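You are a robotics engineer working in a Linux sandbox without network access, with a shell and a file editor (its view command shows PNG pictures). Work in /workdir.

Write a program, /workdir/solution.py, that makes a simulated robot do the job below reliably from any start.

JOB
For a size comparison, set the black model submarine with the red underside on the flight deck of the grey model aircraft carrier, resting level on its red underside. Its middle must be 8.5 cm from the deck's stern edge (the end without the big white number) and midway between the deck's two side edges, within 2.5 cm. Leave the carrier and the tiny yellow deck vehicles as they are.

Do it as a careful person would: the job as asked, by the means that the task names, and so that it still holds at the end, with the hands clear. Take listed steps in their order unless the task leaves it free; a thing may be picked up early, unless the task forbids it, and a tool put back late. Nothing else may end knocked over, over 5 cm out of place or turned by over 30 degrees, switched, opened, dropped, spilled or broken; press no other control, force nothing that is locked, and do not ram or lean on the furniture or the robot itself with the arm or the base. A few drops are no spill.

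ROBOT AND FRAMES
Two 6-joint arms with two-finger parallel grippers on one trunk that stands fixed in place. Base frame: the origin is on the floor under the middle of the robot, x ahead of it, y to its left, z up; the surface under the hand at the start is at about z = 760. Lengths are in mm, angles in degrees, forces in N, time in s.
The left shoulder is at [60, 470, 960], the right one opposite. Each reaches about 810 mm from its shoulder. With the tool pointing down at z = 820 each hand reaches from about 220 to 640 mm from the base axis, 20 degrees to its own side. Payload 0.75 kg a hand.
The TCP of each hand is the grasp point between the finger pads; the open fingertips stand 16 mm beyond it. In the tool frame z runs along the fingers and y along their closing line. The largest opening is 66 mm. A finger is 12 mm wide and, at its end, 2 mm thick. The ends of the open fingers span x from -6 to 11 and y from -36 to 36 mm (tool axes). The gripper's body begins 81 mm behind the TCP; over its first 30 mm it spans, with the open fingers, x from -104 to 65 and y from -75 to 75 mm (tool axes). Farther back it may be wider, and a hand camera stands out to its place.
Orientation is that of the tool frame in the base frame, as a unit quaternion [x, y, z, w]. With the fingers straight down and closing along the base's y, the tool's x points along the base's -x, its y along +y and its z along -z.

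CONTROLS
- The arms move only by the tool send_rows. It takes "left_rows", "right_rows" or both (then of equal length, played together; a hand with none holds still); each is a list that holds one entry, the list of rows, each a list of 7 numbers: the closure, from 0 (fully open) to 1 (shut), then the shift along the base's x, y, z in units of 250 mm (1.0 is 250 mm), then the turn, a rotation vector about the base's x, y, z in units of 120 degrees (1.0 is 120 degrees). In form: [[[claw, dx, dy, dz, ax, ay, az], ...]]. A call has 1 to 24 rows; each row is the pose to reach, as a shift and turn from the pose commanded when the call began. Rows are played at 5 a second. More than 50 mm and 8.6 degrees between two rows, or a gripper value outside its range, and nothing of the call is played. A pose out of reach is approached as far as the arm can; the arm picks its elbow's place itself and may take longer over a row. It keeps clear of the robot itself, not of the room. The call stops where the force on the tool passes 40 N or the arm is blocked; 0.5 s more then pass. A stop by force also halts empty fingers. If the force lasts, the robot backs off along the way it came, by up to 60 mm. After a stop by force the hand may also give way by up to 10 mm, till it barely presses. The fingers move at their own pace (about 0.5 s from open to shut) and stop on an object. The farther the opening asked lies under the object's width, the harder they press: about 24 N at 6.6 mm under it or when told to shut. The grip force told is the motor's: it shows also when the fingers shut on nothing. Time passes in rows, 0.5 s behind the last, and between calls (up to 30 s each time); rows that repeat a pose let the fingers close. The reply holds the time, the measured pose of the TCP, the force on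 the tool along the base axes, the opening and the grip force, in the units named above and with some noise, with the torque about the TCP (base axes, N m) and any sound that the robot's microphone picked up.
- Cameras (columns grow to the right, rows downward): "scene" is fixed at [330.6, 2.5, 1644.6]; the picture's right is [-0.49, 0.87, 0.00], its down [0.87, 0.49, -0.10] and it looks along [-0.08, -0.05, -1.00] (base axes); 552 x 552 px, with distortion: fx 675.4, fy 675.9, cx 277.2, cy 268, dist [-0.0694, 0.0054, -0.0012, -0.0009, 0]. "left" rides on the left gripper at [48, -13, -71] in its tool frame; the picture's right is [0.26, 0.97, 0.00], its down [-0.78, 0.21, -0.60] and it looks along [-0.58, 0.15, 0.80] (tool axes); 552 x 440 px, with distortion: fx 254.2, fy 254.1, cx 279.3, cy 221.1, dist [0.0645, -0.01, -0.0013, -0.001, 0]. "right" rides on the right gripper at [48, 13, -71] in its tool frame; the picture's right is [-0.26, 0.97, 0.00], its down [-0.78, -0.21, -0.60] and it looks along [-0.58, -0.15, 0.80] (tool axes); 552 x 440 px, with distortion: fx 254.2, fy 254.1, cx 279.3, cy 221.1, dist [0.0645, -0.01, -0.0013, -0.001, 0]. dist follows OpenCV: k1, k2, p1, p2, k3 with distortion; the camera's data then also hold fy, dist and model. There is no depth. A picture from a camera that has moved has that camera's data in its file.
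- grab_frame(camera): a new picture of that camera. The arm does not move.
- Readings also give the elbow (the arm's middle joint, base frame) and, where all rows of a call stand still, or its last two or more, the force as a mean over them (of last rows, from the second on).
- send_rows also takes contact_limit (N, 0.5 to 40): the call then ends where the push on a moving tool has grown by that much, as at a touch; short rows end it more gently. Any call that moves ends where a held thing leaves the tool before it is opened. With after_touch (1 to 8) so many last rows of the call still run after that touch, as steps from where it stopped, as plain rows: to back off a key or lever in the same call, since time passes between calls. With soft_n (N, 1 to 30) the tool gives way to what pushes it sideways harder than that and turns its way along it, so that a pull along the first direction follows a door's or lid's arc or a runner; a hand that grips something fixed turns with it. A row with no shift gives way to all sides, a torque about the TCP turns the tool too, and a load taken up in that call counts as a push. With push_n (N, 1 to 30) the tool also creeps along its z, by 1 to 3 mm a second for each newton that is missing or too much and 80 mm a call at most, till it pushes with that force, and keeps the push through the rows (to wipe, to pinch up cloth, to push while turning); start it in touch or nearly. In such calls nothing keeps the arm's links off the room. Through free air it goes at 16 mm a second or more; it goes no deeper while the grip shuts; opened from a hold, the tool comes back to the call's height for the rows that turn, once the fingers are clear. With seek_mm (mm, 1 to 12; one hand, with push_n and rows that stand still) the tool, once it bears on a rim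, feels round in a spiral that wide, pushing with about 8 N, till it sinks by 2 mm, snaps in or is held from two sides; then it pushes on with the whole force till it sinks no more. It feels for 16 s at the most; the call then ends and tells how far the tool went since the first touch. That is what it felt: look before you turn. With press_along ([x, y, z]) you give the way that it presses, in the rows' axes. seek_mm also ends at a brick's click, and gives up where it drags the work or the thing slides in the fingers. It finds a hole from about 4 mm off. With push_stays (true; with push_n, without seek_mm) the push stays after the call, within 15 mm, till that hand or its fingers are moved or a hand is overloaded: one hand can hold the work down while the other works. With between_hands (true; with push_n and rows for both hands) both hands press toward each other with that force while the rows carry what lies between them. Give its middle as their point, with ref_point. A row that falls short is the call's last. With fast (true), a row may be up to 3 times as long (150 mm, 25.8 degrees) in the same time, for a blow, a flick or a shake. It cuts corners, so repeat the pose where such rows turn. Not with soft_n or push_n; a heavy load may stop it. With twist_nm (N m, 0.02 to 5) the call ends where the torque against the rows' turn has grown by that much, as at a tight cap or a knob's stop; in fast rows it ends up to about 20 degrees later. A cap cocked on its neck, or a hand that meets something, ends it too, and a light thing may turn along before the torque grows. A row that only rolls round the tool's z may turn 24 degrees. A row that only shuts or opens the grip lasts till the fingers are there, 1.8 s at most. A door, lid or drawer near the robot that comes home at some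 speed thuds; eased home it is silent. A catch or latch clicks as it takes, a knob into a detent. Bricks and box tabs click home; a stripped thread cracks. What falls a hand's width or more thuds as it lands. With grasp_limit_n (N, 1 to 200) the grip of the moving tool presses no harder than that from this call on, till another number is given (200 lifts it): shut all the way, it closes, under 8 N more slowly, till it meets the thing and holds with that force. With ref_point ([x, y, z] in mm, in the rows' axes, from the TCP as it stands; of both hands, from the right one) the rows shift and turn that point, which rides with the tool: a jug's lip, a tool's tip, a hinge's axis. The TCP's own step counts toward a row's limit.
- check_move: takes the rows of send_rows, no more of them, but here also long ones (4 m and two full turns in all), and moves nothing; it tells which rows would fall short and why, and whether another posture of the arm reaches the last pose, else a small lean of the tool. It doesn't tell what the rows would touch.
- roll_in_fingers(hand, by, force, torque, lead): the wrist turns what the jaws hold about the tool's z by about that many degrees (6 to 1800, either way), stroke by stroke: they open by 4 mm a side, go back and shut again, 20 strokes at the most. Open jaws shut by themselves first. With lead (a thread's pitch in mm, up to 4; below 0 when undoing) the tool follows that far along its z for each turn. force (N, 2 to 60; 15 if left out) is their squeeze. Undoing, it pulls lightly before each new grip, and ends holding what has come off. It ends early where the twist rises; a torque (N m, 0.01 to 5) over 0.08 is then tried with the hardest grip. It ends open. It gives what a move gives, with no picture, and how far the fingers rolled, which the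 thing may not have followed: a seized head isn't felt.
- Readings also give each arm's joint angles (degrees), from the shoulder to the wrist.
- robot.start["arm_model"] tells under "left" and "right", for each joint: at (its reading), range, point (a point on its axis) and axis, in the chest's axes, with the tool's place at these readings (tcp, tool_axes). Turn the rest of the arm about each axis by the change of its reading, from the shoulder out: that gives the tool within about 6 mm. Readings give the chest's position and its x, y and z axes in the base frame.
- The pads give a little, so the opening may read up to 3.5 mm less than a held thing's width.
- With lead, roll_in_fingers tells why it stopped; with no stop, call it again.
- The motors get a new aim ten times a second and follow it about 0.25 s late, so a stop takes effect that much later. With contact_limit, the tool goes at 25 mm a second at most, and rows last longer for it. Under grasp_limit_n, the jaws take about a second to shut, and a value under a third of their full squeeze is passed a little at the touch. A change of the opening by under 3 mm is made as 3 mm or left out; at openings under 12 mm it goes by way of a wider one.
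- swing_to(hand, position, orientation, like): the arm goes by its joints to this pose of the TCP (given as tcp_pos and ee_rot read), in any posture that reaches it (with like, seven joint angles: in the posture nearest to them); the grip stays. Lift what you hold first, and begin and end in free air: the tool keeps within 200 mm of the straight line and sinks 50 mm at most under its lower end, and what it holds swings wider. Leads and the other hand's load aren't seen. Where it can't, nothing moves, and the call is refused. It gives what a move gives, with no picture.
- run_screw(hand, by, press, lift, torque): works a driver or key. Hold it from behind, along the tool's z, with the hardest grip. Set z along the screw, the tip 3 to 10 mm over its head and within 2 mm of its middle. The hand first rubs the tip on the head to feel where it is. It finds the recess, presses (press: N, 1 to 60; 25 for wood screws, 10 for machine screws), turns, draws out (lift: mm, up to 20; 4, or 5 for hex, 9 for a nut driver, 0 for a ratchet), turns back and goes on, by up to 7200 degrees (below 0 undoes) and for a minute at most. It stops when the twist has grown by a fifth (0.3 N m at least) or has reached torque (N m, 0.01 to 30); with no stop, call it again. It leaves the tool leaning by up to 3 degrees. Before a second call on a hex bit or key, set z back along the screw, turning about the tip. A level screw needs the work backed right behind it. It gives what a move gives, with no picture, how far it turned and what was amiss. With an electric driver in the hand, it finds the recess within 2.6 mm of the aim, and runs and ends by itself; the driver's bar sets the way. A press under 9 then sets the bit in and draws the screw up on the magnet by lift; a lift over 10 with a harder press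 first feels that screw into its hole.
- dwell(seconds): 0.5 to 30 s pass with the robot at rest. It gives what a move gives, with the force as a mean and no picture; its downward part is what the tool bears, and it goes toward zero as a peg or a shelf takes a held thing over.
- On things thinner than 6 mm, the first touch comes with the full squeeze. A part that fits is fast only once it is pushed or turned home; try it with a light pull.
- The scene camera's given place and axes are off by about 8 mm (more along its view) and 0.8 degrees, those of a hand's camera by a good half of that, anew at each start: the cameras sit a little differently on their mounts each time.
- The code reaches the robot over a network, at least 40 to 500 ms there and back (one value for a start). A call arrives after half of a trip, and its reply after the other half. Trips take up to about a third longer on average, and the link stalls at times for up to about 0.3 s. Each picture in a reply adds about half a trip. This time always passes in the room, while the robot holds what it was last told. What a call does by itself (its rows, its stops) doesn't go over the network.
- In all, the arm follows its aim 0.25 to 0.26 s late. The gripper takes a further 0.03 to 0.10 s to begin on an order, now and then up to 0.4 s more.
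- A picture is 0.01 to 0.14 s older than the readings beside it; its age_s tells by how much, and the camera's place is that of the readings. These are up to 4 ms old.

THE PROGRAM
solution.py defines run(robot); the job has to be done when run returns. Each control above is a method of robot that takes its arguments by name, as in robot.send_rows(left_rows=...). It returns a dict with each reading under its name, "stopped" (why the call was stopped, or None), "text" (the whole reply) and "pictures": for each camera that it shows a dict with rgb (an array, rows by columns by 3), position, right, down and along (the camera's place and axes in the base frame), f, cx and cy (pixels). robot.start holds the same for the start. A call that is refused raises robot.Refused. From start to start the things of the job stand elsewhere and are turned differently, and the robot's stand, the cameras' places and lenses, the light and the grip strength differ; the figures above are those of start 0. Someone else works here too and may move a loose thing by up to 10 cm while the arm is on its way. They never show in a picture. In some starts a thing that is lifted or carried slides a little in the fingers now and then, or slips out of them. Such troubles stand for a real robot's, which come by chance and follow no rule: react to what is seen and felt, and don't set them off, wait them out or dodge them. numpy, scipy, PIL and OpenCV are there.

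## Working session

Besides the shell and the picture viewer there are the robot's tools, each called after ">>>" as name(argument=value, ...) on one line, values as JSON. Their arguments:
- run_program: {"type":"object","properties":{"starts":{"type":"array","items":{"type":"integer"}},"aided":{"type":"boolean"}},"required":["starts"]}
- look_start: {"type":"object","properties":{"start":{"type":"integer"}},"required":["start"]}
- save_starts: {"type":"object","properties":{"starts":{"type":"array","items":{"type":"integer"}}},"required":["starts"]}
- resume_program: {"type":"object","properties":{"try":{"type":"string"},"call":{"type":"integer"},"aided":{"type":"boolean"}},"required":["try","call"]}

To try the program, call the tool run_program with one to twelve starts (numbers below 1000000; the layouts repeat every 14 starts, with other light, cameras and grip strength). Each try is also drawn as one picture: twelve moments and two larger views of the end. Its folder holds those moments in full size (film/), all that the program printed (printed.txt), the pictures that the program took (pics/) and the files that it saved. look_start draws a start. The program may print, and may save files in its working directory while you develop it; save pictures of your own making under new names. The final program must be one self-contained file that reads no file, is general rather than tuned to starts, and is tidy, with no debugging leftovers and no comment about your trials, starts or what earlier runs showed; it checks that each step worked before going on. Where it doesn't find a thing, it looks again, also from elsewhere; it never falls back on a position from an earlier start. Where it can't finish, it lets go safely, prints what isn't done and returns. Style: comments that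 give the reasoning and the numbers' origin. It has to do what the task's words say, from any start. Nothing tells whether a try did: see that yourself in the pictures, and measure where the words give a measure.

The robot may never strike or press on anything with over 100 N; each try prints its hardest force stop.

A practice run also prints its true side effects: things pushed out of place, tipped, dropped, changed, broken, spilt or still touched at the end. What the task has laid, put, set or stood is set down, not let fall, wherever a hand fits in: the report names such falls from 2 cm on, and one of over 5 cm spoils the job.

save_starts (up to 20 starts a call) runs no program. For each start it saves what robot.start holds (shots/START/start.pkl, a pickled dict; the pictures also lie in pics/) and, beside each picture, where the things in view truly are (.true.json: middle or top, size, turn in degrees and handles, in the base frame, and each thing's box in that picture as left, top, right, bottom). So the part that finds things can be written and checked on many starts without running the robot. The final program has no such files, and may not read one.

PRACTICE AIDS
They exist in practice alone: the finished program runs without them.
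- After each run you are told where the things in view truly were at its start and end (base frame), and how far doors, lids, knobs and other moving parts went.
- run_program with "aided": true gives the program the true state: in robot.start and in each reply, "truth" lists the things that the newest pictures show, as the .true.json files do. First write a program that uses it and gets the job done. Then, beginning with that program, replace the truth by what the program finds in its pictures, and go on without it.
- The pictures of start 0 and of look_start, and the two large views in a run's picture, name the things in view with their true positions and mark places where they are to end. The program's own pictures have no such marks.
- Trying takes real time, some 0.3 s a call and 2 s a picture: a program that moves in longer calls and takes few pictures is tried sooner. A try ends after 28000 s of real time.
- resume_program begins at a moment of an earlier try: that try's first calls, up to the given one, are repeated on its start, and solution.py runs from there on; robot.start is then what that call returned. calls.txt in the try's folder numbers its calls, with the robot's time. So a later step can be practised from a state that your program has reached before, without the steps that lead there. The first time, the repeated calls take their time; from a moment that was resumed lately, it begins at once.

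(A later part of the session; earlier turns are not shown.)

```bash
cd /workdir; cat dev/p1_vision.py
```

```text
"""Set the model submarine on the aft flight deck of the model aircraft carrier.

The arm's readings are off by several millimetres and degrees, while the hull is only 18 mm
thick.  So the scene camera gives rough places only, and every fine move is aimed with the
hand's own camera: the fingertips show where that camera sits, the deck's paint shows how the
hand truly stands, and the submarine's outline shows where it lies, on the table or in the grip.
"""
from functools import lru_cache
from itertools import product

import cv2
import numpy as np
from scipy.ndimage import map_coordinates
from scipy.optimize import least_squares
from scipy.spatial.transform import Rotation

# ---------------------------------------------------------------------------------------------
# Shapes, in mm, measured on the models from rectified pictures.
# ---------------------------------------------------------------------------------------------
TABLE_Z = 760.0                 # given
BOARD_Z = TABLE_Z + 24.0        # the carrier's wooden display board
DECK_Z = TABLE_Z + 82.0

# Deck frame: x to the bow, y to port, z up.  Its origin is the spot that the job names: 85 mm
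# from the stern edge and midway between the side edges (which lie 51 mm to either side there).
DECK_OUTLINE = [(-87, 30), (-51, 27), (-50, 34), (-21, 35), (-16, 51), (211, 51), (298, 62),
                (310, 19), (424, 5), (474, -5), (475, -36), (411, -49), (339, -49), (294, -85),
                (37, -76), (34, -55), (-49, -45), (-64, -35), (-84, -28)]
DECK_PAINT = [  # (width, middle line) of each white or yellow mark
    (2.8, [(-80.7, 5.0), (45.7, 15.6), (289.1, 56.4)]),
    (2.6, [(-77.4, -1.1), (67.6, 1.2), (292.5, 45.8)]),
    (3.0, [(-62.6, -12.5), (66.1, -13.8), (295.3, 28.8)]),
    (3.0, [(-51.8, -19.0), (64.4, -22.3), (296.4, 23.1)]),
    (3.0, [(40.9, 21.4), (289.1, 62.1)]),
    (3.0, [(92.4, 47.5), (158.2, 42.8)]),
    (4.0, [(293.8, 5.1), (421.8, 3.1)]),
    (4.0, [(295.5, -41.3), (437.5, -30.1)]),
    (3.0, [(-86.6, 29.8), (-83.6, -27.6)]),
    (6.5, [(62.7, -31.0), (71.4, -31.0)]),
    (6.0, [(40.8, 30.8), (53.8, 32.2)])]
ISLAND = ((95, -75, 0), (160, -22, 86))     # box round the tower, masts included

# Submarine frame: x to its bow, z through the sail, the origin in the middle of the hull's axis.
HULL_X = [-65, -55, -45, -35, -25, 50, 56, 62, 67, 71, 73.5, 75]
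HULL_R = [1.5, 5.3, 7.2, 8.5, 8.9, 8.9, 8.6, 7.8, 6.6, 4.6, 2.7, 0.0]
HULL_RADIUS = 9.0
STERN_PLANES = (-63.0, -56.6, 12.0)         # red: aft edge, fore edge, half span
HATCHES = np.array([(-24.2, 0.2, 9.3), (-18.2, 0.2, 9.3), (14.8, 0.2, 9.3)])    # light, on top

# Tool frame: corners of the fingertip on the +y side, with y counted from its gripping face.
TIP_FRONT = np.array([8.0, 0.0, 16.0])
TIP_BACK = np.array([-2.0, 0.0, 16.0])
FINGER_EDGES = [(TIP_FRONT + (4.0, 10.6, -20), TIP_FRONT + (0, 2, 0)), (TIP_FRONT, TIP_BACK),
                (TIP_BACK, TIP_BACK + (-6.9, 1.9, -20))]


# ---------------------------------------------------------------------------------------------
# Geometry.  A pose is a 4 x 4 matrix.
# ---------------------------------------------------------------------------------------------
def pose(place=(0, 0, 0), yaw=0.0, pitch=0.0, roll=0.0):
    """Turned about z by yaw, then about its x by roll, then nose up by pitch (degrees)."""
    T = np.eye(4)
    T[:3, :3] = Rotation.from_euler("ZXY", [yaw, roll, -pitch], degrees=True).as_matrix()
    T[:3, 3] = place
    return T


def nudged(T, shift, turn=(0, 0, 0)):
    """T shifted, and turned about its own origin by a rotation vector (degrees, outer axes)."""
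    out = T.copy()
    out[:3, :3] = Rotation.from_rotvec(turn, degrees=True).as_matrix() @ T[:3, :3]
    out[:3, 3] += shift
    return out


def gap(A, B):
    """The shift and the rotation vector (degrees) that take pose A to pose B, as six numbers."""
    turn = Rotation.from_matrix(B[:3, :3] @ A[:3, :3].T).as_rotvec(degrees=True)
    return np.r_[B[:3, 3] - A[:3, 3], turn]


def apply(T, points):
    return np.asarray(points, float) @ T[:3, :3].T + T[:3, 3]


def heading(T):
    return np.degrees(np.arctan2(T[1, 0], T[0, 0]))


def level(T):
    return pose(T[:3, 3], heading(T))


def between(A, B, share):
    return nudged(A, *np.split(gap(A, B) * share, 2))


def pitch_of(T):
    return np.degrees(np.arcsin(T[2, 0]))


def roll_of(T):
    return np.degrees(np.arctan2(T[2, 1], T[2, 2]))


def unit(v):
    return v / np.linalg.norm(v, axis=-1, keepdims=True)


inv = np.linalg.inv
norm = np.linalg.norm


class Raster:
    """A grid of points on a plane z = 0, for looking at that plane from straight above."""

    def __init__(self, x0, x1, y0, y1, step):
        x, y = np.meshgrid(np.arange(x0, x1, step), np.arange(y0, y1, step))
        self.points = np.stack([x, y, np.zeros_like(x)], -1).astype(float)
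        self.x, self.y, self.step = self.points[..., 0], self.points[..., 1], step

    def polygon(self, corners):
        pixels = (np.array(corners) - self.points[0, 0, :2]) / self.step
        mask = np.zeros(self.x.shape, np.uint8)
        return cv2.fillPoly(mask, [np.round(pixels).astype(np.int32)], 1) > 0


def blur(image, sigma):
    return cv2.GaussianBlur(image.astype(np.float32), (0, 0), sigma)


# ---------------------------------------------------------------------------------------------
# Pictures
# ---------------------------------------------------------------------------------------------
class View:
    """A picture with its lens and the camera's pose (x right, y down, z along the view)."""

    def __init__(self, picture):
        self.rgb = picture["rgb"].astype(np.float32)
        self.focal = np.array([picture["f"], picture.get("fy", picture["f"])])
        self.centre = np.array([picture["cx"], picture["cy"]])
        self.dist = picture.get("dist", np.zeros(5))
        axes = np.array([picture["right"], picture["down"], picture["along"]], float).T
        self.pose = pose(picture["position"])
        self.pose[:3, :3] = Rotation.from_matrix(axes).as_matrix()

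    @property
    def eye(self):
        return self.pose[:3, 3]

    def project(self, points):
        local = (points - self.eye) @ self.pose[:3, :3]
        depth = np.maximum(local[..., 2], 1.0)
        # Far outside the picture the distortion polynomial would fold points back into it.
        x, y = (np.clip(local[..., k] / depth, -1.5, 1.5) for k in (0, 1))
        k1, k2, p1, p2, k3 = self.dist
        r2 = x * x + y * y
        radial = 1 + r2 * (k1 + r2 * (k2 + r2 * k3))
        bent = np.stack([x * radial + 2 * p1 * x * y + p2 * (r2 + 2 * x * x),
                         y * radial + p1 * (r2 + 2 * y * y) + 2 * p2 * x * y], -1)
        return bent * self.focal + self.centre

    def inside(self, pixels, margin=1):
        size = np.array(self.rgb.shape[1::-1])
        return ((pixels >= margin) & (pixels <= size - 1 - margin)).all(-1)

    def black_out(self, points):
        """Paint over the convex hull of these points."""
        cv2.fillConvexPoly(self.rgb, cv2.convexHull(self.project(points).astype(np.int32)), 0)

    def rectify(self, points):
        """The colours seen at a grid of points, and which of the points are in the picture."""
        pixels = self.project(points).astype(np.float32)
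        colours = cv2.remap(self.rgb, pixels, None, cv2.INTER_LINEAR,
                            borderMode=cv2.BORDER_REPLICATE)
        return colours, self.inside(pixels)


def sample(image, pixels):
    return map_coordinates(image, [pixels[..., 1], pixels[..., 0]], order=1, mode="nearest")


def with_normals(view, points, outward):
    """Pixels of outline points, and their outward unit normals in the picture."""
    pixels = view.project(points)
    return pixels, unit(view.project(points + 0.1 * outward) - pixels)


def fit_outline(view, brightness, outline, sigma, reaches, least_step, marks=lambda x: [], x=0):
    """Move a dark thing's outline onto the edges in the picture.

    outline(x) gives pixels and outward normals for the corrections x, whose expected sizes are
    sigma.  Each round looks `reach` pixels either way for the steepest rise in brightness.
    marks(x) gives further misses to be made small, in units of their expected error.
    Returns x, and which outline points then lie on an edge and which are in the picture.
    """
    x = x + np.zeros(len(sigma))
    for reach in reaches:
        pixels, normals = outline(x)
        offsets = np.arange(-reach, reach + 0.1, 0.25)
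        line = pixels[:, None] + offsets[:, None] * normals[:, None]
        rise = (sample(brightness, line + normals[:, None])
                - sample(brightness, line - normals[:, None]))
        best = (rise * (1 - 0.4 * (offsets / reach) ** 2)).argmax(1)
        edge = line[np.arange(len(line)), best]
        seen = view.inside(pixels, 3)
        found = seen & (rise[np.arange(len(line)), best] > least_step)

        def misses(x):
            return ((outline(x)[0] - edge) * normals).sum(1)

        def residuals(x):
            # A Cauchy loss on the edges alone: strays count little, the prior stays quadratic.
            miss = misses(x)[found] / (0.25 * reach)
            return np.r_[np.sign(miss) * np.sqrt(np.log1p(miss ** 2)), marks(x), x / sigma]

        x = least_squares(residuals, x, x_scale=sigma, max_nfev=12).x
    return x, found & (abs(misses(x)) < 1.2), seen


# ------------------------------------------- the deck ----------------------------------------
class DeckPlan(Raster):
    """The deck's paint, drawn from the stern up to x = bow_end."""

    def __init__(self, bow_end, step):
        super().__init__(-100, bow_end, -90, 70, step)
        self.paint = np.zeros(self.x.shape, np.float32)
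        for width, corners in DECK_PAINT:
            for a, b in zip(np.array(corners[:-1]), np.array(corners[1:])):
                t = unit(b - a)
                along = (self.points[..., :2] - a) @ t
                across = (self.points[..., :2] - a) @ (-t[1], t[0])
                cover = (np.clip((width / 2 - abs(across)) / step + 0.5, 0, 1)
                         * np.clip(np.minimum(along, norm(b - a) - along) / step + 0.7, 0, 1))
                self.paint = np.maximum(self.paint, cover.astype(np.float32))
        (x0, _, _), (x1, y1, _) = ISLAND
        island = (self.x > x0) & (self.x < x1) & (self.y < y1)
        self.flat = self.polygon(DECK_OUTLINE) & ~island
        # Zero on average, so that a surface that is bright all over scores nothing.
        self.pattern = (blur(self.paint, 1.5 / step) - blur(self.paint, 5 / step)) * self.flat


AFT_DECK = DeckPlan(220, 1.0)       # as much as a hand's camera sees
WHOLE_DECK = DeckPlan(480, 1.0)
ROUGH_DECK = DeckPlan(300, 2.0)


def painted(view, points, step):
    """Thin bright marks (0 to 1) at a grid of points, the level round them, and what is seen."""
    colours, seen = view.rectify(points)
    red = np.ascontiguousarray(colours[..., 0])     # white and yellow both stand out in red
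    size = int(9 / step) | 1                        # wider than any mark
    ground = cv2.morphologyEx(red, cv2.MORPH_OPEN, np.ones((size, size), np.uint8))
    full = np.minimum(0.7 * ground + 15, np.maximum(255 - ground, 30))
    return np.clip((red - ground) / full, 0, 1) * seen, ground, seen


def search_deck(view, plan, guess, span, turns):
    """Best match of the paint for each turn, within span of the guess; the best ones first."""
    area = Raster(-100 - span, plan.x.max() + span + 1, -90 - span, 70 + span, plan.step)
    matches = []
    for turn in turns:
        turned = guess @ pose(yaw=turn)
        marks = painted(view, apply(turned, area.points), plan.step)[0]
        scores = cv2.matchTemplate(blur(marks, 1 / plan.step), plan.pattern, cv2.TM_CCORR)
        _, score, _, (i, j) = cv2.minMaxLoc(scores)
        matches.append((score, turned @ pose((i * plan.step - span, j * plan.step - span, 0))))
    return [match for _, match in sorted(matches, key=lambda m: -m[0])]


def fit_deck(view, plan, guess, shift_sigma, turn_sigma):
    """Align the paint with the picture in all six axes, turning about the camera.

    Returns the deck's pose as this camera sees it, the correlation, and the area used (mm2).
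    """
    prior = np.repeat([shift_sigma, np.radians(turn_sigma)], 3) ** -2.0
    in_camera = inv(view.pose) @ guess
    x = np.zeros(6)
    for sigma in [3.0] * 6 + [2.0] * 6 + [1.2] * 6:
        deck = nudged(view.pose, x[:3], np.degrees(x[3:])) @ in_camera
        points = apply(deck, plan.points)
        marks, ground, seen = painted(view, points, plan.step)
        if (seen & plan.flat).sum() < 2000:
            return deck, 0.0, 0
        # Fingers, arms and the submarine are much darker than the deck; so is the floor astern.
        lit = (ground > 0.55 * np.percentile(ground[seen & plan.flat], 70)) | (plan.x < -78)
        use = (cv2.erode((seen & lit).astype(np.uint8), np.ones((5, 5))) > 0) & plan.flat
        cover = blur(use, sigma) + 1e-3
        image, model = blur(marks * use, sigma) / cover, blur(plan.paint * use, sigma) / cover
        if use.sum() < 2000 or min(model[use].std(), image[use].std()) < 0.01:
            return deck, 0.0, 0
        gain, bias = np.polyfit(model[use], image[use], 1)
        miss = image[use] - gain * model[use] - bias
        # How the model's brightness along each ray changes as the deck moves in space.
        rays, up = points[use] - view.eye, deck[:3, 2]
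        slope = np.stack(np.gradient(model)[::-1], -1)[use] @ deck[:3, :2].T
        slope -= np.outer((slope * rays).sum(1) / (rays @ up), up)
        J = -gain * np.c_[slope, np.cross(rays, slope)]
        # Blurred samples are not independent: about 4 pi sigma^2 of them count as one.
        noise = max(1.5 * miss.std(), 0.02)
        weighted = J.T / (noise ** 2 + miss ** 2) / (4 * np.pi * sigma ** 2)
        x += np.linalg.solve(weighted @ J + np.diag(prior), weighted @ miss - prior * x)
    return deck, np.corrcoef(model[use], image[use])[0, 1], int(use.sum())


def find_deck(view, turn_sigma=0.8, last=None):
    """The deck's pose: near its last one, else at any place and turn before the robot; or None.

    turn_sigma is the camera's error, by default as stated for the scene camera.
    """
    if last is None:
        rough = search_deck(view, ROUGH_DECK, pose((450, 0, DECK_Z)), 560, range(0, 360, 3))[:3]
    starts = [search_deck(view, AFT_DECK, guess, 12, (-2, -1, 0, 1, 2))[0]
              for guess in (rough if last is None else [last])]
    deck, match, area = max((fit_deck(view, WHOLE_DECK, start, 8.0, turn_sigma)
                             for start in starts), key=lambda fit: fit[1])
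    view.match = (round(float(match), 2), area)  #DBG
    if match < 0.6 or area < 12000:
        return None if last is None else find_deck(view, turn_sigma)
    # The deck's height is known better than its distance from the camera.
    ray = deck[:3, 3] - view.eye
    return pose(view.eye + ray * (DECK_Z - view.eye[2]) / ray[2], heading(deck))


def deck_in_hand_view(view, guess, span, turn_sigma, plan=AFT_DECK):
    """The deck's pose as a hand's camera sees it, within span of the guess, or None."""
    turns = np.linspace(-1, 1, 11) * (4 if span < 30 else 10 if span < 100 else 15)
    starts = search_deck(view, plan, guess, span, turns)[:3]
    deck, match, area = max((fit_deck(view, plan, start, 3 * turn_sigma + 2, turn_sigma)
                             for start in starts), key=lambda fit: fit[1])
    view.match = (round(float(match), 2), area)  #DBG
    return deck if match > 0.75 and area > 3000 else None


# ----------------------------------------- the fingers ---------------------------------------
def camera_shift(view, opening):
    """How far a hand's camera sits from its stated place (view in the tool frame), or None."""
    t = np.linspace(0.15, 0.85, 10)[:, None]
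    points = np.concatenate([a + t * (b - a) for a, b in FINGER_EDGES]) + (0, opening / 2, 0)
    ways = np.repeat([unit(b - a) for a, b in FINGER_EDGES], len(t), 0)
    points, ways = np.r_[points, points * (1, -1, 1)], np.r_[ways, -ways * (1, -1, 1)]
    outward = np.cross(unit(points - view.eye), ways)
    brightness = blur(np.log(view.rgb.mean(2) + 15), 0.8)

    # Try every shift up to 18 mm, four times the stated error, and refine the best.
    shifts = np.stack(np.meshgrid(*[np.arange(-18.0, 18.1)] * 3), -1).reshape(-1, 1, 3)
    pixels, normals = view.project(points - shifts), with_normals(view, points, outward)[1]
    rise = sample(brightness, pixels + 2 * normals) - sample(brightness, pixels - 2 * normals)
    rough = shifts[np.clip(rise, -0.3, 0.4).mean(1).argmax(), 0]
    x, on_edge, _ = fit_outline(view, brightness,
                                lambda x: with_normals(view, points - rough - x, outward),
                                np.full(3, 3.0), (3, 2, 2), 0.08)
    return rough + x if on_edge.reshape(2, -1).mean(1).min() > 0.55 else None


# ---------------------------------------- the submarine --------------------------------------
def redness(rgb):
    """About 0.45 on the red paint, 0 on anything grey and under 0.15 on wood."""
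    r, g, b = np.moveaxis(rgb, -1, 0)
    return (r - 2 * g + b) / (r + g + b + 30)


def lightness(rgb):
    """Falls by 1.5 or more from wood or deck to either hull colour, little between the two."""
    return np.log(rgb + 8) @ np.float32([1.0, 1.5, -0.5])


def search_sub(view, frame, area, turns):
    """Best (score, pose) of a dark hull with red stern planes on the plane z = 0 of frame."""
    colours, seen = view.rectify(apply(frame, area.points))
    red = np.clip((redness(colours) - 0.12) / 0.2, 0, 1) * seen
    # Against wood the hull is told by its lack of colour, against the grey deck by its darkness.
    warmth = (colours[..., 0] - colours[..., 2]) / (colours[..., 0] + colours[..., 2] + 10)
    grey = np.clip((0.25 - warmth) / 0.15, 0, 1) * np.clip((190 - colours[..., 1]) / 60, 0, 1)
    disc = cv2.getStructuringElement(cv2.MORPH_ELLIPSE, (int(30 / area.step) | 1,) * 2)
    dark = np.clip(cv2.morphologyEx(lightness(colours), cv2.MORPH_BLACKHAT, disc) - 0.3, 0, 1)
    hulls = [np.maximum(hull, red) * seen for hull in (grey, dark)]

    def mean_over(image, part, rim):
        kernel = part / part.sum() - rim / rim.sum()
        return np.maximum(cv2.filter2D(image.astype(np.float32), -1, kernel.astype(np.float32),
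                                       borderType=cv2.BORDER_CONSTANT), 0)

    half = area.step * np.ceil(85 / area.step)
    stamp = Raster(-half, half + 0.1, -half, half + 0.1, area.step).points
    aft, fore, span = STERN_PLANES
    best = (0.0, frame)
    for turn in turns:
        x, y, _ = np.moveaxis(apply(pose(yaw=-turn), stamp), -1, 0)
        out = np.hypot(y, np.maximum(x - 75, 0)) - np.interp(x, HULL_X, HULL_R)
        body, rim = (out < -1) & (x > fore), (out > 2) & (out < 9) & (x > fore + 5)
        planes = (x > aft - 1) & (x < fore + 1) & (abs(y) > 4) & (abs(y) < span)
        astern = (x > aft - 14) & (x < aft - 5) & (abs(y) < span)
        scores = (np.maximum(*(mean_over(hull, body, rim) for hull in hulls))
                  * np.sqrt(mean_over(red, planes, astern)))
        j, i = np.unravel_index(scores.argmax(), scores.shape)
        if scores[j, i] > best[0]:
            best = (scores[j, i], frame @ pose(area.points[j, i], turn))
    return best


def sub_outline(view, sub):
    """Pixels and outward normals: both flanks, then the bow's cap, then the stern planes."""
    x = np.r_[np.arange(-50.0, 56, 4), 58, 62, 65, 68, 70.5, 72.5, 74]
    radius = np.interp(x, HULL_X, HULL_R)
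    taper = np.interp(x - 0.5, HULL_X, HULL_R) - np.interp(x + 0.5, HULL_X, HULL_R)
    eye = apply(inv(sub), view.eye)
    toward = unit(eye * (0, 1, 1))
    # On each cross section, the two points where the line of sight grazes the hull.
    sine = np.clip((radius - taper * (eye[0] - x)) / norm(eye[1:]), -0.95, 0.95)[:, None]
    points, outward = [], []
    for side in (1, -1):
        radial = sine * toward + side * np.sqrt(1 - sine ** 2) * np.cross((1, 0, 0), toward)
        points.append(np.outer(x, (1, 0, 0)) + radius[:, None] * radial)
        outward.append(radial + np.outer(taper, (1, 0, 0)))
    aft, fore, span = STERN_PLANES
    for y in (-10.5, -9, -7.5, 7.5, 9, 10.5):
        points.append([(aft, y, 0), (fore, y, 0)])
        outward.append([(-1, 0, 0), (1, 0, 0)])
    points, outward = np.concatenate(points), unit(np.concatenate(outward))
    return with_normals(view, apply(sub, points), outward @ sub[:3, :3].T)


def hull_skin(view, sub, x):
    """The hull's visible side unrolled: its colours, its points, and the roll of each row."""
    eye = apply(inv(sub), view.eye)
    rolls = np.degrees(np.arctan2(-eye[1], eye[2])) + np.arange(-66, 66.1, 1.5)
    x, angle = np.meshgrid(x, np.radians(rolls))
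    radius = np.interp(x, HULL_X, HULL_R)
    points = apply(sub, np.stack([x, -radius * np.sin(angle), radius * np.cos(angle)], -1))
    return view.rectify(points)[0], points, rolls


def find_hatches(view, sub):
    """The pixels of the three hatches and the roll that they show, or None."""
    x = np.arange(-40, 30, 0.25)
    colours, points, rolls = hull_skin(view, sub, x)
    # Glints run along the hull, so only what is short that way counts: a hatch is 3 mm wide.
    green = blur(np.log(colours[..., 1] + 15), 1.5)
    spots = cv2.morphologyEx(green, cv2.MORPH_TOPHAT, np.ones((1, 19), np.uint8))
    strength = blur(spots, 3) - blur(spots, 9)
    shift, scale = np.meshgrid(np.arange(-11, 11, 0.25), np.arange(0.9, 1.105, 0.01))
    columns = np.searchsorted(x, shift.reshape(-1, 1) + scale.reshape(-1, 1) * HATCHES[:, 0])
    each = strength[:, columns]
    row, best = np.unravel_index((each.min(-1) + each.mean(-1)).argmax(), each.shape[:2])
    if each[row, best].min() < 0.04:
        return None
    centres = []
    for column in columns[best]:
        window = np.s_[max(row - 9, 0):row + 10, max(column - 9, 0):column + 10]
        peak = spots[window].max()
        weight = np.clip(spots[window] - 0.3 * peak, 0, 0.3 * peak)
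        centres.append(np.average(points[window].reshape(-1, 3), 0, weight.ravel()))
    return view.project(np.array(centres)), rolls[row]


def fit_sub(view, guess, sigma, reaches=(8, 5, 3)):
    """Refine the submarine's pose; sigma for its x, y, z, yaw and pitch, whatever its roll.

    Returns the pose, the share of the outline in the picture that lies on edges, and whether the
    hatches were seen.  Without them the roll is the guess's and the distance is rough.
    """
    def unrolled(T):
        return pose(T[:3, 3], heading(T), pitch_of(T))

    def moved(x):
        return start @ pose(x[:3], x[3], x[4]) @ pose(roll=roll + x[5])

    # Anything far brighter than the hull is levelled, or the deck's lines would pass for edges.
    brightness = lightness(view.rgb)
    hull = np.median(lightness(hull_skin(view, guess, np.arange(-40.0, 50))[0]))
    brightness = blur(np.minimum(brightness, hull + 1.6), 0.7)
    start, roll = unrolled(guess), roll_of(guess)
    x, on_edge, seen = fit_outline(view, brightness, lambda x: sub_outline(view, moved(x)),
                                   np.r_[sigma, 0.1], reaches, 0.25)
    hatches = find_hatches(view, unrolled(moved(x)))
    if hatches is not None:
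        pixels, roll = hatches
        x, on_edge, seen = fit_outline(
            view, brightness, lambda x: sub_outline(view, moved(x)), np.r_[sigma, 10], (3, 2, 2),
            0.25, lambda x: (view.project(apply(moved(x), HATCHES)) - pixels).ravel() / 0.25, x)
    return moved(x), on_edge.sum() / max(seen.sum(), 30), hatches is not None
```

```bash
cd /workdir; cat dev/p2_arm.py dev/p3_plan.py
```

```text
# ---------------------------------------------------------------------------------------------
# The arm
# ---------------------------------------------------------------------------------------------
FULL_OPENING = 66.0
JOINTS = [0, 1, 3, 4, 5, 6]     # the third of the seven readings belongs to no joint
# Friction, as command minus reading in degrees: a moving joint trails by PLAY, which at the
# shoulder makes 25 mm of height after a reversal; a joint at rest sticks up to STICTION.
PLAY = np.array([0.18, 1.1, 0.5, 0.1, 0.15, 0.1])
STICTION = np.array([0.2, 1.1, 0.55, 1.0, 0.6, 0.6])
# Likely errors of the joint readings (degrees): most of the stated 2 to 6 arise in the wrist.
OFFSET_SIGMA = np.array([1.0, 1.0, 1.0, 3.0, 3.0, 3.0])
WRIST = 200.0                   # from the TCP back to the wrist's centre
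# From the shoulder to the wrist.  At 606 the elbow is straight; the nearer to that, the more the
# joints' friction reads as a force on the tool, until it trips the 40 N stop.
WRIST_REACH, EASY_REACH = 592.0, 565.0


class Trouble(Exception):
    """A step did not work out; the message says which."""


class Hand:
    """One arm with its gripper and camera.  Poses are the true ones, as far as they are known."""

    def __init__(self, link, side):
        self.link, self.side = link, side
        start = link.robot.start
        model = start["arm_model"][side]
        chest = pose(start["chest position"])
        chest[:3, :3] = np.array(start["chest axes"]).T
        self.home = np.array(model["at"])[JOINTS]
        self.limits = np.array(model["range"])[JOINTS].T
        self.pivots = apply(chest, np.array(model["point"])[JOINTS])
        self.axes = unit(np.array(model["axis"])[JOINTS] @ chest[:3, :3].T)
        tool = pose(model["tcp"])
        tool[:3, :3] = Rotation.from_matrix(np.array(model["tool_axes"]).T).as_matrix()
        self.home_pose = chest @ tool
        self.shoulder = self.pivots[1]
        self.mount = inv(self.read_pose) @ View(start["pictures"][side]).pose
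        self.stated_mount = self.mount
        self.offsets = np.zeros(6)      # true joint angles minus their readings
        self.aim = self.joints          # the joints' command, as far as it can be followed
        self.closure = 0.0

    def reading(self, name):
        return np.array(self.link.last[f"{self.side}_{name}"], float)

    @property
    def read_pose(self):
        T = pose(self.reading("tcp_pos"))
        T[:3, :3] = Rotation.from_quat(self.reading("ee_rot")).as_matrix()
        return T

    @property
    def joints(self):
        return self.reading("joint angles")[JOINTS]

    @property
    def opening(self):
        return float(self.reading("grip_width"))

    @property
    def holding(self):
        """Told to shut, yet open by about the hull's 18 mm."""
        return self.closure == 1 and 12 < self.opening < 26

    def pose_with(self, offsets):
        q = self.joints
        return self.forward(q + offsets)[0] @ inv(self.forward(q)[0]) @ self.read_pose

    @property
    def pose(self):
        return self.pose_with(self.offsets)

    def forward(self, q):
        """The tool's pose at joint angles q, and its Jacobian (mm and degrees per degree)."""
        turns = Rotation.from_rotvec(self.axes * (q - self.home)[:, None], degrees=True)
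        T, axes, pivots = np.eye(4), [], []
        for turn, axis, pivot in zip(turns.as_matrix(), self.axes, self.pivots):
            axes.append(T[:3, :3] @ axis)
            pivots.append(apply(T, pivot))
            joint = np.eye(4)
            joint[:3, :3], joint[:3, 3] = turn, pivot - turn @ pivot
            T = T @ joint
        T = T @ self.home_pose
        return T, np.c_[np.radians(np.cross(axes, T[:3, 3] - pivots)), axes].T

    def stretch(self, T):
        return norm(apply(T, (0, 0, -WRIST)) - self.shoulder)

    def inverse(self, target, q):
        """The joint angles near q at which the model's tool is at target, or None."""
        for _ in range(40):
            T, J = self.forward(q)
            miss = gap(T, target)
            if abs(miss).max() < 0.01:
                return q
            step = np.linalg.solve(J.T @ J + 1e-4 * np.eye(6), J.T @ miss)
            q = q + step * min(1.0, 20 / abs(step).max())
        return None

    def solve(self, target, margin=0.0):
        """Joint readings that put the tool truly at target, or None.

        The elbow is up and the wrist bent down, as at the start, so that no move between two
        solutions passes the straight wrist, where the forearm would have to spin.
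        """
        if self.stretch(target) > WRIST_REACH + 7:
            return None
        way = apply(target, (0, 0, -WRIST)) - self.shoulder
        home_way = apply(self.home_pose, (0, 0, -WRIST)) - self.shoulder
        bearing = np.degrees(np.arctan2(way[1], way[0]) - np.arctan2(home_way[1], home_way[0]))
        q = np.array([self.home[0] + bearing * self.axes[0, 2], 35.0, 70.0, 0.0, 60.0, 0.0])
        q[5] = -heading(inv(self.forward(q)[0]) @ target)
        if (q := self.inverse(target, q)) is None:
            return None
        if q[4] < 0:
            q += (0, 0, 0, 180, -2 * q[4], 180)
        q = (q - self.offsets + 180) % 360 - 180
        within = (q > self.limits[0] + margin).all() and (q < self.limits[1] - margin).all()
        return q if within and q[2] > 15 and q[4] > 3 * margin and abs(q[3]) < 110 else None

    def drawn_in(self, T, reach=EASY_REACH):
        """T, moved level towards the shoulder as far as it takes to come within that reach."""
        way = apply(T, (0, 0, -WRIST)) - self.shoulder
        out = norm(way[:2]) - np.sqrt(reach ** 2 - way[2] ** 2)
        return nudged(T, -max(out, 0) * unit(way * (1, 1, 0)))

    def play(self, path, aim, **options):
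        """Lead the command along these poses of the model, which end at the joint angles aim.

        Returns why the move was stopped, or None.
        """
        path, before, stopped = [self.forward(self.aim)[0], *path], self.joints, None
        while len(path) > 1 and not stopped:
            steps = [gap(path[0], T) for T in path[1:21]]
            rows = [[self.closure, *(step[:3] / 250), *(step[3:] / 120)] for step in steps]
            self.link.last = self.link.robot.send_rows(
                **{f"{self.side}_rows": [np.array(rows).tolist()]}, **options)
            path, stopped = path[20:], self.link.last["stopped"]
        moved = self.joints - before
        lead = np.where(abs(moved) > 1, PLAY * np.sign(moved),
                        np.clip(aim - self.joints, -STICTION, STICTION))
        self.aim = self.joints + (0 if stopped else lead)   # a stop puts it where the tool is
        return stopped

    def command(self, aim):
        """Set the command to these joint angles close by."""
        return self.play([self.forward(aim)[0]] * 3, aim)

    def move(self, target, speed=120.0, by_joints=False, **options):
        """One go at target (speed in mm/s), in a straight line or with the joints turning evenly.

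        The command leads by the play that each joint has to cross, so that small moves and
        reversals arrive too.  Returns why the move was stopped, or None.
        """
        q0, q1 = self.joints, self.solve(target)
        if q1 is None:
            raise Trouble(f"the {self.side} hand cannot reach {target[:3, 3].round()}")
        q1 = q1 + self.solve_bias()
        way = np.sign(q1 - q0) * (abs(q1 - q0) > 0.08)
        # Four fifths only: falling short is made good by the next go, overshooting is not.
        lead, now = PLAY * way * np.where(abs(q1 - q0) > 1, 1.0, 0.8), (self.aim - q0).clip(-PLAY, PLAY)
        lead = np.where((lead - now) * way > 0, lead, now)
        # The first row takes up the play, so that the joints then set off together.
        first, last = q0 + 0.8 * lead + 0.2 * now, q1 + lead
        begin, end = self.forward(first)[0], self.forward(last)[0]
        whole = gap(begin, end)
        # Rows last 0.2 s and may differ by 50 mm and 8.6 degrees.
        count = int(np.ceil(max(norm(whole[:3]) / (0.2 * speed), norm(whole[3:]) / 6, 1)))
        if by_joints:
            count = max(count, int(np.ceil(abs(q1 - q0).max() / 3)))
            path = [self.forward(q)[0] for q in np.linspace(first, last, count + 1)]
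        else:
            path = [between(begin, end, k / count) for k in range(count + 1)]
        return self.play(path + [end, end], last, **options)    # two more rows to settle

    def solve_bias(self):
        """The readings' rounding and the model's error here, so that moves are purely relative."""
        T, J = self.forward(self.joints)
        return np.linalg.solve(J.T @ J + 0.01 * np.eye(6), J.T @ gap(self.read_pose, T))

    def go(self, target, tolerance=6.0, **options):
        """Move through free air until the TCP is within tolerance (mm) of target."""
        stops, holding = 0, self.holding
        for _ in range(4):
            stopped = self.move(target, **options)
            self.link.note('   go', self.side, target[:3, 3].round(), 'miss', gap(self.pose, target).round(1), stopped, self.reading('contact_force'), self.joints, self.opening)  #DBG
            if holding and not self.holding:
                raise Trouble("the submarine slipped out of the fingers")
            if stopped:
                # On a stretched arm friction alone can read 40 N, so one more slow go is fair.
                stops, options["speed"] = stops + 1, 30
                if stops > 1:
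                    raise Trouble(f"the {self.side} hand was stopped: {stopped}")
            elif norm(gap(self.pose, target)[:3]) < tolerance:
                return
        if norm(gap(self.pose, target)[:3]) > tolerance + 10:
            raise Trouble(f"the {self.side} hand does not get to {target[:3, 3].round()}")

    def lower(self, distance, up):
        """Go on down by that much, in ever smaller steps: the joints stick and slip by 1 mm."""
        bottom, sent = self.pose[2, 3] - distance, 0.0
        # Something in the way is pressed by no more than 8 mm of command, some 6 N.
        while (left := self.pose[2, 3] - bottom) > 0.5 and sent < distance + 8:
            step = max(0.65 * left, 1.0)
            sent += step
            target = nudged(self.forward(self.aim)[0], -step * up / up[2])
            aim = self.inverse(target, self.aim)
            if aim is None or self.command(aim):
                break
        self.link.note('   lower', distance, 'left', self.pose[2, 3] - bottom, 'sent', sent, 'lead', self.aim - self.joints)  #DBG
        # While the command leads, the arm creeps on after it at up to 0.3 mm/s.
        self.command(self.joints)
        self.link.note('   relaxed', self.pose[2, 3] - bottom)  #DBG

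    def centre_on(self, point):
        """Swing the middle between the fingers onto that point, by the wrist alone.

        It sticks and then jumps by 1 or 2 mm, so this goes on till it happens to land well.
        Moving fingers shake it loose; they do so at each go, lest it jump as they shut.
        """
        wrist, closure = pose((0, 0, -WRIST)), self.closure
        for go in range(10):
            miss = apply(inv(self.pose), point)[1]
            self.link.note('   miss', miss)  #DBG
            if go and abs(miss) < 0.25 + 0.05 * go:
                break
            self.closure = closure + (4 / FULL_OPENING if go % 2 == 0 else 0)
            swing = pose(roll=-np.degrees(miss * (1 + 0.1 * go) / WRIST))
            target = self.forward(self.joints)[0] @ wrist @ swing @ inv(wrist)
            self.command(self.inverse(target, self.joints))

    def set_opening(self, width, seconds=0.8, **options):
        """Open or shut the fingers evenly over that time."""
        begin = 1 - self.opening / FULL_OPENING
        self.closure = float(np.clip(1 - width / FULL_OPENING, 0, 1))
        closures = np.linspace(begin, self.closure, max(round(seconds / 0.2), 1) + 1)[1:]
        rows = [[float(np.clip(c, 0, 1)), 0, 0, 0, 0, 0, 0] for c in [*closures, self.closure]]
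        self.link.last = self.link.robot.send_rows(**{f"{self.side}_rows": [rows]}, **options)
        self.link.note('   opening', width, self.opening, self.reading('gripper_force'), self.link.last['stopped'])  #DBG

    def look(self):
        """A picture, with the camera placed by what is known of the arm and the mount."""
        view = self.link.picture(self.side)
        view.read_pose = view.pose
        view.pose = self.tool_at(view) @ self.mount
        self.link.log[-1].update(pose=view.pose, tool=self.tool_at(view), job={k: getattr(self.link.job, k, None) for k in ('deck', 'sub', 'held')})  #DBG
        return view

    def tool_at(self, view):
        """The tool's pose when the picture was taken: the arm may have crept since its reading."""
        return self.pose @ inv(self.read_pose) @ view.read_pose @ inv(self.stated_mount)


class Link:
    """The robot and its newest readings."""

    def __init__(self, robot):
        self.robot, self.last = robot, robot.start
        self.log = []; self.notes = open('notes.txt', 'w'); self.truth = robot.start.get('truth')  #DBG

    def picture(self, camera):
        reply = self.robot.grab_frame(camera=camera)  #DBG
        self.truth = reply.get('truth'); self.log.append(dict(tag=camera + ' %.0f' % self.last['t'], cam=camera, pic=reply['pictures'][camera], truth=self.truth, read={k: v for k, v in self.last.items() if k not in ('pictures', 'text', 'arm_model')}))  #DBG
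        self.note('PIC', len(self.log) - 1, camera, [(o.get('centre', o.get('top')), o['yaw'], o.get('tilt')) for o in (self.truth or []) if o['name'] in ('model submarine', 'aft flight deck')])  #DBG
        return View(reply['pictures'][camera])  #DBG
        return View(self.robot.grab_frame(camera=camera)["pictures"][camera])

    def note(self, *a):  #DBG
        with np.printoptions(suppress=True, precision=1, floatmode='fixed', linewidth=200): print('%5.1f' % self.last['t'], *[round(float(x), 2) if isinstance(x, (float, np.floating)) else x for x in a], file=self.notes, flush=True)  #DBG


# ---------------------------------------------------------------------------------------------
# Choosing a grasp
# ---------------------------------------------------------------------------------------------
# What the gripper has to keep off, as boxes in the deck frame.
OBSTACLES = np.array([
    ((-114, -119, -90), (522, 93, BOARD_Z - DECK_Z)),       # display board, plus 1.5 mm
    ((-88, -58, -90), (35, 55, 0)),                         # hull and deck: aft,
    ((35, -86, -90), (330, 90, 0)),                         # amidships,
    ((330, -62, -90), (478, 25, 0)),                        # bow
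    ((-8, -58, 0), (8, -43, 12)),                           # gun mount on the starboard edge
    ((305, -82, 0), (330, -62, 45)),                        # radar mast
    ((160, -10, 0), (275, 25, 22)),                         # the yellow vehicles
    ISLAND], float)
TRAVEL_Z = DECK_Z + 125.0       # the tips pass the island's masts by 20 mm and more
# The tip's lowest corner; felt on the table, it reaches 1.8 mm farther than it looks.
TIP = TIP_BACK + (0, 0, 1.8)
RELEASE = 30.0                  # the opening that leaves 6 mm to either side of the hull
SUB_SKIN = np.array([(x, y, z) for x in range(-75, 76, 25) for y in (-12, 12) for z in (-9, 9)])


def gripper_points(opening):
    """Points on the gripper's skin (tool frame), from side views of it."""
    def block(near, far, rows):
        # Each end is (x0, x1, y0, y1, z); both sides of the tool are filled.
        layers = np.linspace(near, far, rows)
        return [(x, side * y, z) for x0, x1, y0, y1, z in layers for side in (1, -1)
                for x in np.linspace(x0, x1, 3) for y in np.linspace(y0, y1, 3)]

    w = opening / 2
    return np.array(block((-2, 8, w, w + 2, TIP[2]), (-28, 24, w, w + 28, -56), 19)     # fingers
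                    + block((-33, 18, 0, 77, -80), (-33, 18, 0, 77, -108), 3)           # rail
                    + block((35, 63, 0, 24, -70), (35, 63, 0, 24, -95), 2)              # camera
                    + block((-104, -62, 0, 23, -95), (-118, -62, 0, 23, -135), 3)       # bracket
                    + block((-38, 38, 0, 38, -125), (-38, 38, 0, 38, -235), 4))         # wrist


def distances(points, deck):
    """From each point to the carrier or the table; below zero inside."""
    points = apply(inv(deck), points)[:, None]
    outside = np.maximum(OBSTACLES[:, 0] - points, points - OBSTACLES[:, 1])
    distance = (norm(np.maximum(outside, 0), axis=-1) + np.minimum(outside.max(-1), 0)).min(1)
    return np.minimum(distance, points[:, 0, 2] + DECK_Z - TABLE_Z)


def clearance(tool, opening, deck):
    """The gripper's least gap, after allowing 3 degrees of error about the tips."""
    local = gripper_points(opening)
    return (distances(apply(tool, local), deck) - 0.05 * (TIP[2] - local[:, 2])).min()


def tip_gap(sub):
    """How far the tips stay above what a hull that lies there rests on.

    The carrier stands loose and is light: a fingertip that touches the deck as it opens drags the
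    stern along.  So there the tips stay clear by three times the error of the height.
    """
    return 3.0 if sub[2, 3] > DECK_Z - 20 else 0.5


def grip_depth(lean, opening, sub):
    """How far the tips (2 mm thick) may pass the axis of a hull that lies there."""
    room = HULL_RADIUS - tip_gap(sub)
    return (room - (opening / 2 + 2) * np.sin(np.radians(abs(lean)))) / np.cos(np.radians(lean))


class Stance:
    """The fingers close across the hull; the hand slants along it by pitch and across by lean.

    The camera looks 36 degrees off the fingers, so with a pitch near that it looks straight down
    on hull and deck.  Slanting also brings the wrist up to 130 mm nearer to the shoulder, without
    which a far carrier is out of reach.  `turn` says which end of the hull the camera is over
    and `along` where the hull is taken: astern of the sail, which begins 27 mm before the middle.
    The tips pass the hull's axis by `depth`.
    """

    def __init__(self, hand, turn, pitch, along, lean, opening, depth):
        self.hand, self.turn, self.lean, self.opening = hand, turn, lean, opening
        self.depth, self.up = depth, pose(roll=lean)[:3, 2]
        slant = pose(roll=lean) @ pose(yaw=turn, pitch=pitch) @ pose(roll=180)
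        self.tool = nudged(slant, (along, 0, 0) - (depth + apply(slant, TIP) @ self.up) * self.up)
        self.text = f"{hand.side} turn {turn} pitch {pitch} along {along} lean {lean} open {opening} depth {depth:.1f}"  #DBG

    def over(self, sub, height):
        """The tool's pose that much above its last, coming down in the plane of its fingers."""
        tool, up = level(sub) @ self.tool, level(sub)[:3, :3] @ self.up
        # The lowest 25 mm are straight; above them the arm need not stretch any farther.
        reach = max(self.hand.stretch(nudged(tool, 25 * up)), self.hand.stretch(tool), EASY_REACH)
        return self.hand.drawn_in(nudged(tool, up * height / up[2]), reach)

    def rate(self, sub, deck):
        """(cost, joints) with the hull there; None if the way down is obstructed or too far."""
        stretch, top = self.hand.stretch(level(sub) @ self.tool), TRAVEL_Z - sub[2, 3]
        if stretch > WRIST_REACH:
            return None
        room = np.inf
        for height in np.arange(0, top, 20):
            room = min(room, clearance(self.over(sub, height + 3), self.opening, deck))
            if room < 0:
                return None
        joints = self.hand.solve(self.over(sub, 0), margin=3.0)
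        if joints is None or self.hand.solve(self.over(sub, top), margin=3.0) is None:
            return None
        # A nearly straight elbow or wrist is twitchy.
        return 0.5 * max(stretch - EASY_REACH, 0) + max(25 - joints[4], 0), joints


def plan_move(hands, sub, goals, deck):
    """The cheapest (stance at the submarine, stance at the goal, goal), or None.

    goals are (extra cost, pose).  A cost of 1 is about as bad as a degree of lean at the goal.
    The two leans may differ, as the round hull can be rolled by their difference when taken.
    """
    places = [sub] + [goal for _, goal in goals]

    @lru_cache(None)
    def rate(place, posture, lean, opening):
        return Stance(*posture, lean, opening, 3.0).rate(places[place], deck)

    choices, leans = [], range(-20, 21, 5)
    for place, lean, end_lean, opening in product(range(1, len(places)), leans, leans, (40, 34, 28)):
        depth = grip_depth(lean, opening, sub)
        # A depth of 3 is three times its error; the hull's fins let it roll by 25 degrees.
        if depth > 3 and abs(end_lean) <= 15 and abs(lean - end_lean) <= 15:
            # Where the lower tip wants a shallower grip than is safe, the hull drops a little.
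            depth = min(depth, max(grip_depth(end_lean, RELEASE, places[place]) + 0.7, 3.5), 6.5)
            cost = (goals[place - 1][0] + abs(end_lean) + 0.3 * abs(lean) + 6.5 - depth
                    + 0.2 * abs(lean - end_lean - roll_of(sub)) + 0.3 * (40 - opening))
            choices += [(cost + 0.3 * abs(posture[2] - 30) + 0.2 * abs(posture[3] - 4),
                         place, posture, lean, end_lean, opening, depth)
                        for posture in product(hands, (0, 180), (0, 10, 20, 25, 30, 35, 40),
                                               (16, 4, -8, -20))]
    best, least = None, np.inf
    for cost, place, posture, lean, end_lean, opening, depth in sorted(choices, key=lambda c: c[0]):
        if cost >= least:
            break
        last = rate(place, posture, end_lean, RELEASE)
        first = last and rate(0, posture, lean, opening)
        if first:
            # A long turn of a joint swings the load about.
            cost += first[0] + last[0] + 0.1 * max(abs(last[1] - first[1]).max() - 60, 0)
            if cost < least:
                best, least = (Stance(*posture, lean, opening, depth),
                               Stance(*posture, end_lean, RELEASE, depth), places[place]), cost
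    return best


def is_free(hand, route, held, deck):
    """Whether gripper and submarine can follow these poses in straight lines."""
    joints = hand.solve(route[0])
    for begin, end in zip(route, route[1:]):
        way = gap(begin, end)
        for share in np.linspace(0, 1, int(max(norm(way[:3]) / 12, norm(way[3:]) / 5)) + 2):
            tool = between(begin, end, share)
            joints, before = hand.solve(tool), joints
            if (joints is None or before is None or abs(joints - before).max() > 25
                    or clearance(tool, 2 * HULL_RADIUS, deck) < 0
                    or distances(apply(tool @ held, SUB_SKIN), deck).min() < 5):
                return False
    return True


def plan_route(pick, place, sub, goal, held, deck):
    """The lowest free route from just above sub to just above goal; None if there is none.

    A hull that slips should not fall far, nor off the table, nor among the deck's vehicles.  So
    it goes low along the table to abeam of the goal, and only there rises and crosses the board.
    """
    def abeam(y, z):
        return place.hand.drawn_in(nudged(
            place.over(goal, 0), deck[:3, 1] * (y - (inv(deck) @ goal)[1, 3]) + (0, 0, z)), WRIST_REACH)

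    start, y = pick.over(sub, 20), (inv(deck) @ sub)[1, 3]
    climb = sub[2, 3] - goal[2, 3]
    routes = [[]] if abs(climb) < 10 else []
    for lift in (30, 60, 90):
        if climb < -10:
            routes += [[abeam(side, climb + 20), abeam(side, lift), place.over(goal, lift)]
                       for side in (-155, -170)]
        top = max(climb, 0) + lift
        routes.append([pick.over(sub, top - climb), abeam(y, top), place.over(goal, top)])
    for route in routes:
        route = [start, *route, place.over(goal, 30)]
        if is_free(pick.hand, route, held, deck):
            return route
    return None
```

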